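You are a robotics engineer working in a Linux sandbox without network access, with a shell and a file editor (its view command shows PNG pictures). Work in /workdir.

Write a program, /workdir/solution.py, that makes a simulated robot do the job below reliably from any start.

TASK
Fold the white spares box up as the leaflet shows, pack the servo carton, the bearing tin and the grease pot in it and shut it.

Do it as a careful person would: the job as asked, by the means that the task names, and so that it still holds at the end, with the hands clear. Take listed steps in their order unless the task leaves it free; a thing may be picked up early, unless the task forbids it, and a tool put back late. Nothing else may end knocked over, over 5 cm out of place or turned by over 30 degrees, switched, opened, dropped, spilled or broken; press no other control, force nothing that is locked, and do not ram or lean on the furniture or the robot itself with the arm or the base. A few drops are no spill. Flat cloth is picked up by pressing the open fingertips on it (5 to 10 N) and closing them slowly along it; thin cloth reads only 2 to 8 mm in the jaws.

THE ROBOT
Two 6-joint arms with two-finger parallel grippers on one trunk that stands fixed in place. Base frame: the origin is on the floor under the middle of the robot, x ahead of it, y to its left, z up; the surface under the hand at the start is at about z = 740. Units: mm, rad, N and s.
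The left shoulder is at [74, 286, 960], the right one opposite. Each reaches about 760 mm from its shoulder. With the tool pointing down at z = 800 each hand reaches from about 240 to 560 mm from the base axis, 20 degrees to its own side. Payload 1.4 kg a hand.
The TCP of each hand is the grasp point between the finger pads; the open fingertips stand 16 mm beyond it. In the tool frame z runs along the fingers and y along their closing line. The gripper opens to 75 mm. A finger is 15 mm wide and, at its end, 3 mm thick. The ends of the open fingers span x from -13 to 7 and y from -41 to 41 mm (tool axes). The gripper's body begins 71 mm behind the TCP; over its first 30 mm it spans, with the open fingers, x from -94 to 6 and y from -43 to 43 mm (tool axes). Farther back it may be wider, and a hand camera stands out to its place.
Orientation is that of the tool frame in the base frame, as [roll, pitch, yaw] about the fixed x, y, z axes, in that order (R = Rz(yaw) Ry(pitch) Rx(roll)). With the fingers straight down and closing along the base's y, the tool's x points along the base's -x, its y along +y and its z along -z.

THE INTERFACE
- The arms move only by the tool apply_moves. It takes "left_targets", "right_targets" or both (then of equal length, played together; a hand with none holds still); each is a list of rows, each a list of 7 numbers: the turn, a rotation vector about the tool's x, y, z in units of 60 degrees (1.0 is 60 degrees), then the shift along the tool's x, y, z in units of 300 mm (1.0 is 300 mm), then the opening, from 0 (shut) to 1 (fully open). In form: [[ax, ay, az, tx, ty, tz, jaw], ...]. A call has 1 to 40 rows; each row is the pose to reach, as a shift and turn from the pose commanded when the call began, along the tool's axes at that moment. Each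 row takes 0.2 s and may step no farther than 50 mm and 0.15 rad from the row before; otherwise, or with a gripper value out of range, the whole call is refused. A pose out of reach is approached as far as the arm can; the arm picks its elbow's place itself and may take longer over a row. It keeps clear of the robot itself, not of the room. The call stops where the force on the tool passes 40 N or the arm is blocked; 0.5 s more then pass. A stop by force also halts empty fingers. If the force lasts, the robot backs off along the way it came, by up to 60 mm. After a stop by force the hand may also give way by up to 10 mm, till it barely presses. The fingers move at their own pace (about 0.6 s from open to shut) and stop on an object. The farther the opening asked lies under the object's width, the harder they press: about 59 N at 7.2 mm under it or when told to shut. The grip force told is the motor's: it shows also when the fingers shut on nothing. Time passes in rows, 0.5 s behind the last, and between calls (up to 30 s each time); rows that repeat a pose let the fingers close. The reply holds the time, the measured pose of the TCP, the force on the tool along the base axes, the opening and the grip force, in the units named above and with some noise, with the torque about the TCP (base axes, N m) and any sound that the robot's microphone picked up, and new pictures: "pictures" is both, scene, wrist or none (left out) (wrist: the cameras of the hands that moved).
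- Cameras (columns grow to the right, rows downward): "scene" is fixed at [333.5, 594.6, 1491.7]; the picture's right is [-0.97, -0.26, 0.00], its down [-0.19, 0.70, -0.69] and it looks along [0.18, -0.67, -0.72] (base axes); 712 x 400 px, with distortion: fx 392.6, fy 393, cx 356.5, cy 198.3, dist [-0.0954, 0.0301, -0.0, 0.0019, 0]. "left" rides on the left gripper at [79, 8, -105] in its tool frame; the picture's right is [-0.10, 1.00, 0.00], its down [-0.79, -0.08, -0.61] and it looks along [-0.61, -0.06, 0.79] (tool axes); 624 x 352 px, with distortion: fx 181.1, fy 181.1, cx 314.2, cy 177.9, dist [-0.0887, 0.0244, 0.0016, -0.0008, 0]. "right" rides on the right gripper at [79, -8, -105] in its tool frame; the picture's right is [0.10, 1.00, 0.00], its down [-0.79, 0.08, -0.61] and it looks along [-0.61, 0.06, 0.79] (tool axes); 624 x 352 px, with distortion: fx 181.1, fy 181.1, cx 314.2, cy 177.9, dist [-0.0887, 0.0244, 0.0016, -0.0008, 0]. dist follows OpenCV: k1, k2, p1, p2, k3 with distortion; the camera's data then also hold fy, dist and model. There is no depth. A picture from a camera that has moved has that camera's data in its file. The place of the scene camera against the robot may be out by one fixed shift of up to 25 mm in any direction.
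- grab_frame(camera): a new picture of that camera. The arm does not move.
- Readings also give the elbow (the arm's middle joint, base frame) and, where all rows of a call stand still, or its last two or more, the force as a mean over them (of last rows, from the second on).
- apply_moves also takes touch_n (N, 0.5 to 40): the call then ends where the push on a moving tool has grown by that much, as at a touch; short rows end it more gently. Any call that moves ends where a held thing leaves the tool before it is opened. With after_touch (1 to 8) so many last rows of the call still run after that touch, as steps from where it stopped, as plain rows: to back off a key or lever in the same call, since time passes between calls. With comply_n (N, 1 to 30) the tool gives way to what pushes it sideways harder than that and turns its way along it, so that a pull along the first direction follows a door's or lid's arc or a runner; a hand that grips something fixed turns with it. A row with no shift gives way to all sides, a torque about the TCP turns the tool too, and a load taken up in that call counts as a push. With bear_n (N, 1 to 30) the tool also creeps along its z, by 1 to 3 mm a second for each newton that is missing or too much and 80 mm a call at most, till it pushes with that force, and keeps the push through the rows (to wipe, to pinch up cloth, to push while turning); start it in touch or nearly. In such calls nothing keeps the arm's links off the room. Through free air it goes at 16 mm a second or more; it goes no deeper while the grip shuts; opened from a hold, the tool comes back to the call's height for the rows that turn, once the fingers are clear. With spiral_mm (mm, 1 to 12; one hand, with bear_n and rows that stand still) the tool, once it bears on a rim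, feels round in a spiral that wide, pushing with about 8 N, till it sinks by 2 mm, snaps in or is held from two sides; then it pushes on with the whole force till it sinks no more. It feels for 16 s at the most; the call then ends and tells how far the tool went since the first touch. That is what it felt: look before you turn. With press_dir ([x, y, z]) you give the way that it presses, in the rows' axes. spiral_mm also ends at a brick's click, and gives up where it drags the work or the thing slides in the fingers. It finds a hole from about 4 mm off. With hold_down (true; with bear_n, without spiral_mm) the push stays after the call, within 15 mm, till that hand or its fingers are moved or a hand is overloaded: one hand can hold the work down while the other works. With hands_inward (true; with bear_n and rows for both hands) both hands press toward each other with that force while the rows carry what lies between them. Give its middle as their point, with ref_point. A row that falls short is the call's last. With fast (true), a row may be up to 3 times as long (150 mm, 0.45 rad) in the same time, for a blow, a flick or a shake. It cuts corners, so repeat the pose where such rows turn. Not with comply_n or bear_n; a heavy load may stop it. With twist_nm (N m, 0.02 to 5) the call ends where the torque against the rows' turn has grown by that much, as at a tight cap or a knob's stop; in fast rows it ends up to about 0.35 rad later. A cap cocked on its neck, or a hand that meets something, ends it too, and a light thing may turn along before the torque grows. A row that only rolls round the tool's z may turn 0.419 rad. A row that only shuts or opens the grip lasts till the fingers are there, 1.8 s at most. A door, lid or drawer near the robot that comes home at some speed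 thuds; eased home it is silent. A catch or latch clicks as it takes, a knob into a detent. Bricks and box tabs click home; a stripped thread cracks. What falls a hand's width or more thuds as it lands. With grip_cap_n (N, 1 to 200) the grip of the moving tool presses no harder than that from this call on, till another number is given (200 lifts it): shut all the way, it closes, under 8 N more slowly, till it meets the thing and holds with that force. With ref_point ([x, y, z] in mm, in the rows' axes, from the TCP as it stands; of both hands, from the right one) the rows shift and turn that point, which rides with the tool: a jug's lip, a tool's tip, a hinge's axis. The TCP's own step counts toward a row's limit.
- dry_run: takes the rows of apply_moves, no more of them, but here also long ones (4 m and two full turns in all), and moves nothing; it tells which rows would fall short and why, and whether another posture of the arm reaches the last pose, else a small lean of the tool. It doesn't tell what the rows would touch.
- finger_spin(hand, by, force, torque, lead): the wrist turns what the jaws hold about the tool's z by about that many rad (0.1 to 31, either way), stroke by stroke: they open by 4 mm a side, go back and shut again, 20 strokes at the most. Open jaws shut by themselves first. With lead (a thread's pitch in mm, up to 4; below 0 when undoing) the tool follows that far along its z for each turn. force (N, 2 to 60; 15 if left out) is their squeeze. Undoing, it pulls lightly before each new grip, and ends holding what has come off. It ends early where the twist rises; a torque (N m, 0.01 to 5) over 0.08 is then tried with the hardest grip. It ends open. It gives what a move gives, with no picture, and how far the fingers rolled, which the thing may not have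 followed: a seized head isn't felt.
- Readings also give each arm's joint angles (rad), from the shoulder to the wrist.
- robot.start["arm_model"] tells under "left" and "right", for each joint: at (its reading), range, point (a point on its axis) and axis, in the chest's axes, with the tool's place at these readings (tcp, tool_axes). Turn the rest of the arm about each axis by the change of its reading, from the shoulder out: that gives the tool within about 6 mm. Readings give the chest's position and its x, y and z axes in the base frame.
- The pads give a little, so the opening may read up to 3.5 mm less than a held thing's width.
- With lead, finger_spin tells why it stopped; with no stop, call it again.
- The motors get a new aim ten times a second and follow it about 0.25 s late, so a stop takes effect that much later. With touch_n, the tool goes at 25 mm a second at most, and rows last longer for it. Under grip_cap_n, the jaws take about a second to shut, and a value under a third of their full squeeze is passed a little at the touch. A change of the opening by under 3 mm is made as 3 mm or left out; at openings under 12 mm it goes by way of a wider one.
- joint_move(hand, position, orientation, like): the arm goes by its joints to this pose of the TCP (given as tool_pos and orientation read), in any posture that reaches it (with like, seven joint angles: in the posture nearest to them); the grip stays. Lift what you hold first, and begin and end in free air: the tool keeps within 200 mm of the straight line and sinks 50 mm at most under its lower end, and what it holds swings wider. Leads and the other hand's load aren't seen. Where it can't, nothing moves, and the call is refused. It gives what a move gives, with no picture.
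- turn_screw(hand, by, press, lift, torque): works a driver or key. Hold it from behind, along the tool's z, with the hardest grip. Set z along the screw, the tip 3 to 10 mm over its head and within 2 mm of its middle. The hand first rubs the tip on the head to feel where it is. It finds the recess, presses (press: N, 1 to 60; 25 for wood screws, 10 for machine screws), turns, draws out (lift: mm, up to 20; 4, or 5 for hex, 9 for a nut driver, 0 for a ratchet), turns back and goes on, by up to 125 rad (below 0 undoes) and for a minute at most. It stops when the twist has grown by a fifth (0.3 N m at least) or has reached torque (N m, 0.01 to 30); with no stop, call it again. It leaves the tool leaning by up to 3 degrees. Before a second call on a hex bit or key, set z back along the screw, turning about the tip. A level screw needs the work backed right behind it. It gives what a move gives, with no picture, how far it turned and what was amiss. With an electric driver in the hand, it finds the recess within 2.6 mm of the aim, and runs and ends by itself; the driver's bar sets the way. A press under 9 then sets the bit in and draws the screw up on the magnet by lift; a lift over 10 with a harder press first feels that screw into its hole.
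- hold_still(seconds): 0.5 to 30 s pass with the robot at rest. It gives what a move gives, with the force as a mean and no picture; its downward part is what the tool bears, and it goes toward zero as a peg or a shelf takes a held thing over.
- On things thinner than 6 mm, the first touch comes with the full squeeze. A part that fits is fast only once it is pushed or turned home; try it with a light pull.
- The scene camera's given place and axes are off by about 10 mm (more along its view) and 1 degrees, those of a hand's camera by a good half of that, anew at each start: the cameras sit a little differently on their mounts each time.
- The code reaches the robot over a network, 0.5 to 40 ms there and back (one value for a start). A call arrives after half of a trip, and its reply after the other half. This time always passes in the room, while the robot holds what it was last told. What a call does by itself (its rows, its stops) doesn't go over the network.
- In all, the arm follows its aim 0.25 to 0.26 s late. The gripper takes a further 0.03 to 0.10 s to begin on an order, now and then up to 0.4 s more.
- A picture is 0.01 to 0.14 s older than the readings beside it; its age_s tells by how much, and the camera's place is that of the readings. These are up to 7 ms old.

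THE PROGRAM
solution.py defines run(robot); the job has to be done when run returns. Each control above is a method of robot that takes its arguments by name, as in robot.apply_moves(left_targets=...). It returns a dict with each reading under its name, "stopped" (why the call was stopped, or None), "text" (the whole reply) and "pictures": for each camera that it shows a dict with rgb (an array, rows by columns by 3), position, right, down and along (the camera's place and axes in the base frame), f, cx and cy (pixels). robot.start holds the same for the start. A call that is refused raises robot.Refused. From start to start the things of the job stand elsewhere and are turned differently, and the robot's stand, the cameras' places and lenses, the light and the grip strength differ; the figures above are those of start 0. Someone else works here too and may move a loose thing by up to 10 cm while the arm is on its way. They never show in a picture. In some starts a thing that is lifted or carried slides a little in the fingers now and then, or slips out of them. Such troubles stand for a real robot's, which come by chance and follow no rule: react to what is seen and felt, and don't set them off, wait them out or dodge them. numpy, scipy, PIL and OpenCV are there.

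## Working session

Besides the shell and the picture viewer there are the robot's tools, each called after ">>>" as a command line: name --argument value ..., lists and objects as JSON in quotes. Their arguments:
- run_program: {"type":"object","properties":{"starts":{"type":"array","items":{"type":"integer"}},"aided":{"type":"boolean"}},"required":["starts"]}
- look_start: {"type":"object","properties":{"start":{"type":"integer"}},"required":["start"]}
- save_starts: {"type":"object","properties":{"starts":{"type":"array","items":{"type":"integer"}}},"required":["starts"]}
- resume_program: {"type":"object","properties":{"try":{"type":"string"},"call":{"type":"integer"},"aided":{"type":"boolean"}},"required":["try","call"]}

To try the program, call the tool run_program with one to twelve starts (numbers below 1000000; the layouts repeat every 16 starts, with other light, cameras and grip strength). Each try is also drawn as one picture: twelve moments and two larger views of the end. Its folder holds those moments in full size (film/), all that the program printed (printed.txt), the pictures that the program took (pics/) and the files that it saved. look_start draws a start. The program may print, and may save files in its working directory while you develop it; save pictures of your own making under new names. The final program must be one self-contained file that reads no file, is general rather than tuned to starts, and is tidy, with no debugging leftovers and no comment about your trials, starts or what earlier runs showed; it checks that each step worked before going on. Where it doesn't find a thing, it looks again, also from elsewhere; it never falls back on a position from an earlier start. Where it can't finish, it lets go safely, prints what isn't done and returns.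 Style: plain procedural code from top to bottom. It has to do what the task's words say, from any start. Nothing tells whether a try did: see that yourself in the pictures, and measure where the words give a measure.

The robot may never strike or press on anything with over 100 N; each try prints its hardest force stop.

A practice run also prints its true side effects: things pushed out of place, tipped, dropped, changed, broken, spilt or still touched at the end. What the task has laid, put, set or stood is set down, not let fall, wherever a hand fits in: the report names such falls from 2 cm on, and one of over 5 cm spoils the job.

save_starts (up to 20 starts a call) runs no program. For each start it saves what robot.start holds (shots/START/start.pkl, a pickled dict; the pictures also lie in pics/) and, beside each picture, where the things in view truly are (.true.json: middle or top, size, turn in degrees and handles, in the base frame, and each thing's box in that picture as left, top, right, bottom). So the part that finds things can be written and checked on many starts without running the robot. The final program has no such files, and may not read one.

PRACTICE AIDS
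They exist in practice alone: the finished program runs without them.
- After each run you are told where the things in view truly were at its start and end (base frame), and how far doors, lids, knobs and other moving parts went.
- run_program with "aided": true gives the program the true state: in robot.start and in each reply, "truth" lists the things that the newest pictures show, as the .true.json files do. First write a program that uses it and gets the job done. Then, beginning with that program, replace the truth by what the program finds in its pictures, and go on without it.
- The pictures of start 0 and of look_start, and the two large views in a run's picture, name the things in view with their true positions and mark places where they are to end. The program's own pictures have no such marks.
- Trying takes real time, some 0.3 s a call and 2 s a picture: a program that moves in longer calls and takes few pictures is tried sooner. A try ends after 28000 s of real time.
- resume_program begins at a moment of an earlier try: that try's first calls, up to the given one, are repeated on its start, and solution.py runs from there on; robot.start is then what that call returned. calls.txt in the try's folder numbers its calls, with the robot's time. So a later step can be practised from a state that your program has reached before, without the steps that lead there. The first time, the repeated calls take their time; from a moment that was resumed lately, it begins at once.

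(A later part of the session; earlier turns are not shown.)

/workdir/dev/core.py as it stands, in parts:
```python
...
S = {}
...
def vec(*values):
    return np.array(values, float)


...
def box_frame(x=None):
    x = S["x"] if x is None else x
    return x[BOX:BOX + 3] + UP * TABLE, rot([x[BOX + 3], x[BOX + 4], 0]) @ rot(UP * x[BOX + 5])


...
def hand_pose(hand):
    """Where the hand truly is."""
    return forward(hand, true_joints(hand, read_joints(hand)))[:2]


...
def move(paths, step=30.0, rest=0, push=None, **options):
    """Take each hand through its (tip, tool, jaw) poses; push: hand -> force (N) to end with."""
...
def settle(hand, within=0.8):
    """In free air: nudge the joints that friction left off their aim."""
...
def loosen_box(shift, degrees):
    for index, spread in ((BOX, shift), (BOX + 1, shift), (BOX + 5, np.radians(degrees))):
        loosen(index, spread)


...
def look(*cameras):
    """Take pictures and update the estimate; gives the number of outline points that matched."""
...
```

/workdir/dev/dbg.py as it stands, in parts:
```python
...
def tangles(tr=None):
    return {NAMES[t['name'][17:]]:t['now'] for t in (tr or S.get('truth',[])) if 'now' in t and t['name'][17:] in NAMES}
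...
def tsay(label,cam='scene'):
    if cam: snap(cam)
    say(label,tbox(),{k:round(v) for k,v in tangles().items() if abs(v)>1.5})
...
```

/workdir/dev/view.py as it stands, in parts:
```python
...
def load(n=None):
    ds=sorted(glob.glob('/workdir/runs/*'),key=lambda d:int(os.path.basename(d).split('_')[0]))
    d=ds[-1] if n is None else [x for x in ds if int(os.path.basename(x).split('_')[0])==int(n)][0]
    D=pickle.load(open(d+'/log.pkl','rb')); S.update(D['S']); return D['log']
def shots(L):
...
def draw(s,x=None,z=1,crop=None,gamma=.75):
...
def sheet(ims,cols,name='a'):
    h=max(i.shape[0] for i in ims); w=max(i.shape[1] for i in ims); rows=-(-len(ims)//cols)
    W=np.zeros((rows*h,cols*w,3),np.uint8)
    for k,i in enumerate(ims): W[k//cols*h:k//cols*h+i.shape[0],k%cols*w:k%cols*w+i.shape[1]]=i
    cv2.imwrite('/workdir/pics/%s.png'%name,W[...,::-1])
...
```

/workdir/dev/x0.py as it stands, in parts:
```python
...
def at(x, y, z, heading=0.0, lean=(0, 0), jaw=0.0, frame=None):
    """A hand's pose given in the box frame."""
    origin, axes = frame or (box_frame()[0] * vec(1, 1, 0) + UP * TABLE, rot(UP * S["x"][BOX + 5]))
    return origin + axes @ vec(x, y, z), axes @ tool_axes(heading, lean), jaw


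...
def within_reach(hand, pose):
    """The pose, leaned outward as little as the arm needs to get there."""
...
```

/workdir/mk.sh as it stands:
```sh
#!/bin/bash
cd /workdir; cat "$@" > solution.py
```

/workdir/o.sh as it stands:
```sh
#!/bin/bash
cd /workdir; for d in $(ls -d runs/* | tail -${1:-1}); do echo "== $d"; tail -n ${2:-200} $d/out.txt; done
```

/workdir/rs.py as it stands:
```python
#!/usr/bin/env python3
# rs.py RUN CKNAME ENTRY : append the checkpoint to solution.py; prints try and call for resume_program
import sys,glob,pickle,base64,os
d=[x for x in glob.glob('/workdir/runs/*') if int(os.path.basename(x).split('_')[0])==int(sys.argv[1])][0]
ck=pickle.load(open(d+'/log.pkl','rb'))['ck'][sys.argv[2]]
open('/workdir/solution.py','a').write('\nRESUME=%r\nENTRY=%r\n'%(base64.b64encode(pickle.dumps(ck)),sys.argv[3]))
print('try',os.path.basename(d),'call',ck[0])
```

>>> resume_program --try "008_start7" --call 23 --aided true

```text
start 7: the program ran to its end; ended at 85 s after 36 calls; force stops 0; side effects: spares box inner is still touched; picture: runs/010_start7/film.png
truly, at the start (base frame, mm): white spares box middle [290.0, 185.0, 741.0], turned -12.0 degrees; servo carton middle [476.0, -71.0, 750.0], turned 76.0 degrees; white spares box inside top [291.0, 187.0, 743.0], turned -12.0 degrees; bearing tin middle [482.0, -259.0, 749.0], turned 123.0 degrees; grease pot middle [361.0, -94.0, 750.0], turned -64.0 degrees; white spares box right side middle [405.0, 160.0, 741.0], turned to 0.0 degrees (shut 90.0, open 0.0); white spares box right back ear middle [425.0, 258.0, 741.0], turned to 0.0 degrees (shut 90.0, open 0.0); white spares box back wall middle [311.0, 283.0, 741.0], turned to -0.0 degrees (shut 90.0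, open 0.0); white spares box right front ear middle [384.0, 63.0, 741.0], turned to -0.0 degrees (shut 90.0, open 0.0); white spares box front wall middle [269.0, 88.0, 741.0], turned to -0.0 degrees (shut 90.0, open 0.0); white spares box wall top middle [263.0, 59.0, 741.0], turned to -0.0 degrees (shut 90.0, open 0.0); white spares box left side middle [176.0, 210.0, 741.0], turned to -0.0 degrees (shut 90.0, open 0.0); white spares box inner wall middle [257.0, 32.0, 741.0], turned to -0.0 degrees (shut 90.0, open 0.0); white spares box right lid wing middle [436.0, 356.0, 741.0], turned to 0.0 degrees (shut 90.0, open 0.0); white spares box lid middle [331.0, 375.0, 741.0], turned to 0.0 degrees (shut 90.0, open 0.0); white spares box left back ear middle [197.0, 307.0, 741.0], turned to 0.0 degrees (shut 90.0, open 0.0)
truly, at the end (base frame, mm): white spares box middle [286.0, 186.0, 742.0], turned -11.0 degrees; servo carton middle [476.0, -71.0, 750.0], turned 76.0 degrees; white spares box inside top [286.0, 188.0, 743.0], turned -11.0 degrees; bearing tin middle [482.0, -259.0, 749.0], turned 123.0 degrees; grease pot middle [361.0, -94.0, 750.0], turned -64.0 degrees; white spares box inner wall middle [256.0, 32.0, 741.0], turned to 0.1 degrees (shut 90.0, open 0.0); white spares box wall top middle [262.0, 60.0, 741.0], turned to -0.1 degrees (shut 90.0, open 0.0); white spares box right side middle [401.0, 164.0, 742.0], turned to 1.3 degrees (shut 90.0, open 0.0); white spares box front wall middle [267.0, 88.0, 741.0], turned to 0.0 degrees (shut 90.0, open 0.0); white spares box right back ear middle [420.0, 261.0, 742.0], turned to 0.0 degrees (shut 90.0, open 0.0); white spares box right front ear middle [382.0, 66.0, 742.0], turned to 0.0 degrees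 (shut 90.0, open 0.0); white spares box back wall middle [305.0, 284.0, 742.0], turned to -0.2 degrees (shut 90.0, open 0.0); white spares box left front ear middle [152.0, 110.0, 742.0], turned to 0.0 degrees (shut 90.0, open 0.0); white spares box right lid wing middle [428.0, 360.0, 741.0], turned to 0.0 degrees (shut 90.0, open 0.0); white spares box left side middle [171.0, 208.0, 742.0], turned to -0.0 degrees (shut 90.0, open 0.0); white spares box lid middle [323.0, 377.0, 741.0], turned to 0.1 degrees (shut 90.0, open 0.0)
truly, parts that move: white spares box right side turns from 90 (shut) to 0 (open) degrees: 0 at the start, 0 to 1.3 on the way, 1.3 at the end; white spares box right back ear turns from 90 (shut) to 0 (open) degrees: 0 at the start, 0 to 0 on the way, 0 at the end; white spares box back wall turns from 90 (shut) to 0 (open) degrees: -0 at the start, -0.2 to -0 on the way, -0.2 at the end; white spares box right front ear turns from 90 (shut) to 0 (open) degrees: -0 at the start, -0 to -0 on the way, 0 at the end; white spares box front wall turns from 90 (shut) to 0 (open) degrees: -0 at the start, -0 to -0 on the way, 0 at the end; white spares box wall top turns from 90 (shut) to 0 (open) degrees: -0 at the start, -0.1 to -0 on the way, -0.1 at the end; white spares box left side turns from 90 (shut) to 0 (open) degrees: -0 at the start, -0 to -0 on the way, -0 at the end; white spares box inner wall turns from 90 (shut) to 0 (open) degrees: -0 at the start, -0 to 0.1 on the way, 0.1 at the end
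```

```bash
cd /workdir; ./o.sh
```

```text
== runs/010_start7
hold [  -0.8 -162.4    4.8] [0.0, -0.2, 10.8]
over [155.9  21.5  10.2]
down [156.9  21.3   0.7] [-1.1, 0.0, 3.8]
edge [145.4  19.    1.8] [5.5, -0.9, 1.6]
edge ([290.0, 185.0, 742.0], -12.0, 0) {}
[113.4  19.5  11.5] [1.9, -0.4, -0.9]
20 ([286.0, 186.0, 742.0], -11.0, 0) {}
[125.6  19.   27. ] [2.4, -0.2, -0.2]
45 ([286.0, 186.0, 742.0], -11.0, 0) {}
[109.9  19.7  33.4] [1.6, -0.1, -0.1]
70 ([286.0, 186.0, 742.0], -11.0, 0) {}
  back ([286.0, 186.0, 742.0], -11.0, 0) {}
[96.6 20.2 36.1] [1.9, -1.1, -1.5]
90 ([286.0, 186.0, 742.0], -11.0, 0) {}
  back ([286.0, 186.0, 742.0], -11.0, 0) {}
[83.5 20.2 35.1] [2.2, 0.4, 0.3]
110 ([286.0, 186.0, 742.0], -11.0, 0) {}
  back ([286.0, 186.0, 742.0], -11.0, 0) {}
[71.6 19.8 28.2] [0.7, -1.2, -1.3]
130 ([286.0, 186.0, 742.0], -11.0, 0) {}
  back ([286.0, 186.0, 742.0], -11.0, 0) {}
[62.6 20.6 18.2] [0.9, 0.1, -1.2]
150 ([286.0, 186.0, 742.0], -11.0, 0) {}
  back ([286.0, 186.0, 742.0], -11.0, 0) {}
end ([286.0, 186.0, 742.0], -11.0, 0) {}
EXC NameError("name 'robot' is not defined") [('run', 776), ('rest', 731)]
at exc ([286.0, 186.0, 742.0], -11.0, 0) {}
```

```bash
cd /workdir; python3 - <<'E'
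import sys; sys.path.insert(0,'dev')
from view import *
SS=shots(load())
sheet([draw(s,None,4,(240,120,400,220)) for s in SS[:2]],2)
E
```

```text
(no output)
```

View /workdir/pics/a.png

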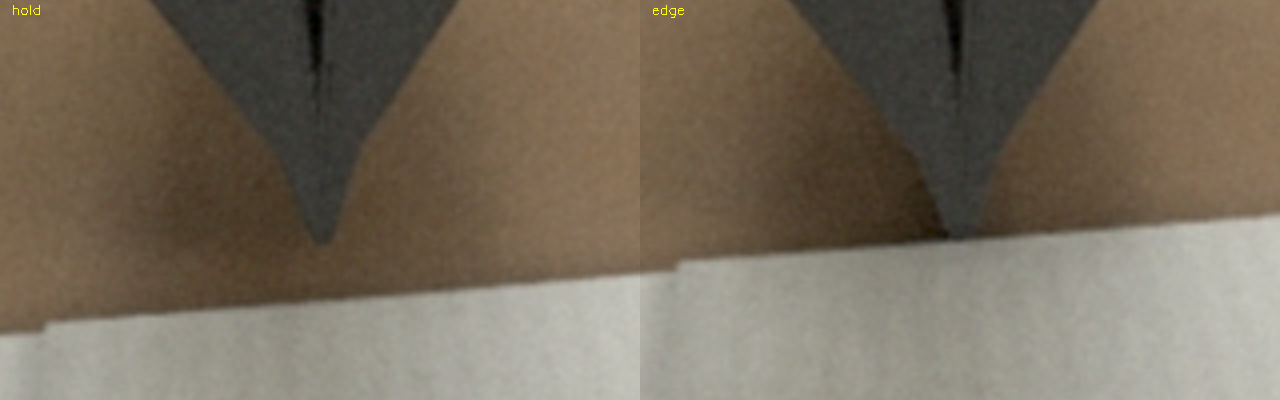

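```bash
cd /workdir; cat > dev/x3.py <<'E'
def inbox(h):
    o,A=box_frame(); return (hand_pose(h)[0]-o)@A
def job(robot): pass
def finger(x,y,z,heading,lean,jaw,off):
    p,R,j=at(x,y,z,heading,lean,jaw); return p-R@off,R,j
def rest():
    S['tag']='hold'
    move({'right':[within_reach('right',at(0,-160,60,110,(-5,20))),at(0,-160,6,110,(-5,20))]})
    move({'right':[at(0,-160,3,110,(-5,20))]},push={'right':vec(0,0,-10)})
    for name,heading,lean,jaw,off in (('flat15',0,(-14,0),0,vec(4.5,0,0)),('pad15',-90,(-14,0),30,vec(0,15,0)),('pad15s',-90,(-14,0),30,vec(0,15,0))):
        S['tag']=name
        f=lambda x,z: finger(x,-20,z,heading,lean,jaw,off)
        def st(l):
            p,R=hand_pose('left'); o,A=box_frame(); tsay('%s %s %s F%s'%(name,l,np.round((p+R@off-o)@A,1),S['reply']['left_force']),'left')
        move({'left':[within_reach('left',f(150,45)),f(150,10)]},rest=1)
        settle('left'); loosen_box(2,1); look('left')
        move({'left':[f(149,0)]},push={'left':vec(0,0,-2)},step=5)
        F=1.5 if name!='pad15s' else 3
        move({'left':[f(141,0)]},push={'left':vec(-F,0,-1)},step=3,rest=1); st('edge')
        move({'left':[f(141,0)]},push={'left':vec(-F,0,0)},step=3,rest=1); st('0')
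        for z in (2,4,7,11,16):
            move({'left':[f(91+np.sqrt(50**2-z*z),z)]},step=1,rest=1); st(z)
        move({'left':[f(150,16),f(165,5)]},push={'left':vec(0,0,0)},step=5); st('away')
        if tangles().get('side+',0)>5: break
E
./mk.sh dev/core.py dev/x0.py dev/x3.py dev/dbg.py; ./rs.py 8 cal rest
```

```text
try 008_start7 call 23
```

>>> resume_program --try "008_start7" --call 23 --aided true

```text
start 7: the program ran to its end; ended at 103 s after 67 calls; force stops 0; side effects: spares box inner is still touched; picture: runs/011_start7/film.png
truly, at the start (base frame, mm): white spares box middle [290.0, 185.0, 741.0], turned -12.0 degrees; servo carton middle [476.0, -71.0, 750.0], turned 76.0 degrees; white spares box inside top [291.0, 187.0, 743.0], turned -12.0 degrees; bearing tin middle [482.0, -259.0, 749.0], turned 123.0 degrees; grease pot middle [361.0, -94.0, 750.0], turned -64.0 degrees; white spares box right side middle [405.0, 160.0, 741.0], turned to 0.0 degrees (shut 90.0, open 0.0); white spares box right back ear middle [425.0, 258.0, 741.0], turned to 0.0 degrees (shut 90.0, open 0.0); white spares box back wall middle [311.0, 283.0, 741.0], turned to -0.0 degrees (shut 90.0, open 0.0); white spares box right front ear middle [384.0, 63.0, 741.0], turned to -0.0 degrees (shut 90.0, open 0.0); white spares box front wall middle [269.0, 88.0, 741.0], turned to -0.0 degrees (shut 90.0, open 0.0); white spares box wall top middle [263.0, 59.0, 741.0], turned to -0.0 degrees (shut 90.0, open 0.0); white spares box left side middle [176.0, 210.0, 741.0], turned to -0.0 degrees (shut 90.0, open 0.0); white spares box inner wall middle [257.0, 32.0, 741.0], turned to -0.0 degrees (shut 90.0, open 0.0); white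 spares box right lid wing middle [436.0, 356.0, 741.0], turned to 0.0 degrees (shut 90.0, open 0.0); white spares box lid middle [331.0, 375.0, 741.0], turned to 0.0 degrees (shut 90.0, open 0.0); white spares box left back ear middle [197.0, 307.0, 741.0], turned to 0.0 degrees (shut 90.0, open 0.0)
truly, at the end (base frame, mm): white spares box middle [287.0, 186.0, 742.0], turned -11.0 degrees; servo carton middle [476.0, -71.0, 750.0], turned 76.0 degrees; white spares box inside top [288.0, 187.0, 743.0], turned -11.0 degrees; grease pot middle [361.0, -94.0, 750.0], turned -64.0 degrees; white spares box inner wall middle [256.0, 32.0, 741.0], turned to 0.3 degrees (shut 90.0, open 0.0); white spares box wall top middle [262.0, 60.0, 741.0], turned to 0.4 degrees (shut 90.0, open 0.0); white spares box right side middle [402.0, 163.0, 742.0], turned to 0.6 degrees (shut 90.0, open 0.0); white spares box front wall middle [268.0, 88.0, 742.0], turned to -0.8 degrees (shut 90.0, open 0.0); white spares box right front ear middle [382.0, 65.0, 742.0], turned to 0.0 degrees (shut 90.0, open 0.0); white spares box right back ear middle [421.0, 260.0, 742.0], turned to 0.0 degrees (shut 90.0, open 0.0); white spares box left front ear middle [153.0, 111.0, 742.0], turned to -0.0 degrees (shut 90.0, open 0.0); white spares box back wall middle [307.0, 284.0, 742.0], turned to -0.2 degrees (shut 90.0, open 0.0); white spares box left side middle [172.0, 209.0, 742.0], turned to -0.0 degrees (shut 90.0, open 0.0); white spares box right lid wing middle [430.0, 359.0, 741.0], turned to 0.0 degrees (shut 90.0, open 0.0); white spares box lid middle [325.0, 376.0, 742.0], turned to 0.3 degrees (shut 90.0, open 0.0); leaflet middle [720.0, 109.0, 873.0], turned -86.0 degrees
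truly, parts that move: white spares box right side turns from 90 (shut) to 0 (open) degrees: 0 at the start, 0 to 4.8 on the way, 0.6 at the end; white spares box right back ear turns from 90 (shut) to 0 (open) degrees: 0 at the start, 0 to 0 on the way, 0 at the end; white spares box back wall turns from 90 (shut) to 0 (open) degrees: -0 at the start, -1 to -0 on the way, -0.2 at the end; white spares box right front ear turns from 90 (shut) to 0 (open) degrees: -0 at the start, -0 to -0 on the way, 0 at the end; white spares box front wall turns from 90 (shut) to 0 (open) degrees: -0 at the start, -0.8 to -0 on the way, -0.8 at the end; white spares box wall top turns from 90 (shut) to 0 (open) degrees: -0 at the start, -0.1 to 0.5 on the way, 0.4 at the end; white spares box left side turns from 90 (shut) to 0 (open) degrees: -0 at the start, -0 to -0 on the way, -0 at the end; white spares box inner wall turns from 90 (shut) to 0 (open) degrees: -0 at the start, -0 to 1 on the way, 0.3 at the end
```

```bash
cd /workdir; ./o.sh
```

```text
== runs/011_start7
flat15 edge [148.3 -21.    4.9] F[4.6, -1.0, 2.6] ([290.0, 185.0, 742.0], -12.0, 0) {}
flat15 0 [144.9 -21.6   6. ] F[1.7, -0.1, 0.6] ([290.0, 185.0, 742.0], -12.0, 0) {}
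flat15 2 [132.4 -21.2   9.3] F[-0.2, 1.1, -0.2] ([290.0, 185.0, 742.0], -12.0, 0) {}
flat15 4 [130.4 -21.1   8.6] F[1.9, 0.0, 0.8] ([290.0, 185.0, 742.0], -12.0, 0) {}
flat15 7 [130.4 -21.2   8.8] F[1.6, -0.6, 0.8] ([290.0, 185.0, 742.0], -12.0, 0) {}
flat15 11 [127.6 -20.9  10.3] F[2.0, -1.2, -1.0] ([290.0, 185.0, 742.0], -12.0, 0) {}
flat15 16 [126.3 -20.8  14.5] F[2.9, -1.0, -0.5] ([290.0, 185.0, 742.0], -12.0, 0) {}
flat15 away [165.7 -19.9   5.5] F[-4.7, 1.8, 1.0] ([290.0, 185.0, 742.0], -12.0, 0) {}
pad15 edge [148.5 -23.1   3.2] F[3.8, -0.4, 2.3] ([290.0, 185.0, 742.0], -12.0, 0) {}
pad15 0 [140.7 -22.    3.9] F[2.8, 0.3, 0.6] ([290.0, 185.0, 742.0], -12.0, 0) {}
pad15 2 [140.5 -22.    3.7] F[2.2, 0.6, -0.5] ([290.0, 185.0, 742.0], -12.0, 0) {}
pad15 4 [140.5 -22.    3.8] F[2.7, 0.6, -1.4] ([290.0, 185.0, 742.0], -12.0, 0) {}
pad15 7 [140.5 -22.1   4.2] F[4.3, -0.6, -1.7] ([290.0, 185.0, 742.0], -12.0, 0) {}
pad15 11 [140.3 -22.    5.6] F[3.9, -1.0, -1.9] ([290.0, 185.0, 742.0], -12.0, 0) {'side+': 2}
pad15 16 [123.9 -18.8  12.4] F[0.9, -1.0, 0.1] ([290.0, 185.0, 742.0], -12.0, 0) {}
pad15 away [164.9 -20.5   5.4] F[-2.1, 1.4, 0.5] ([290.0, 185.0, 742.0], -12.0, 0) {}
pad15s edge [140.8 -22.7   3.1] F[3.8, -1.3, 2.2] ([290.0, 185.0, 742.0], -12.0, 0) {}
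pad15s 0 [140.7 -22.6   3.3] F[5.1, -1.6, 1.8] ([290.0, 185.0, 742.0], -12.0, 0) {}
pad15s 2 [140.5 -22.7   3.5] F[5.0, -0.5, -0.1] ([290.0, 185.0, 742.0], -12.0, 0) {}
pad15s 4 [140.5 -22.6   3.6] F[6.5, -0.4, -1.4] ([290.0, 185.0, 742.0], -12.0, 0) {}
pad15s 7 [140.4 -22.7   3.5] F[5.7, -0.1, -1.3] ([290.0, 185.0, 742.0], -12.0, 0) {}
pad15s 11 [139.4 -21.9   4.9] F[5.1, -0.8, -1.9] ([289.0, 185.0, 742.0], -12.0, 0) {'side+': 2}
pad15s 16 [137.8 -21.    9.2] F[4.3, 0.2, -1.3] ([288.0, 186.0, 744.0], -11.0, 1) {'side+': 5}
pad15s away [165.7 -19.2   5.4] F[-3.1, 1.4, 1.4] ([287.0, 186.0, 742.0], -11.0, 0) {}
```

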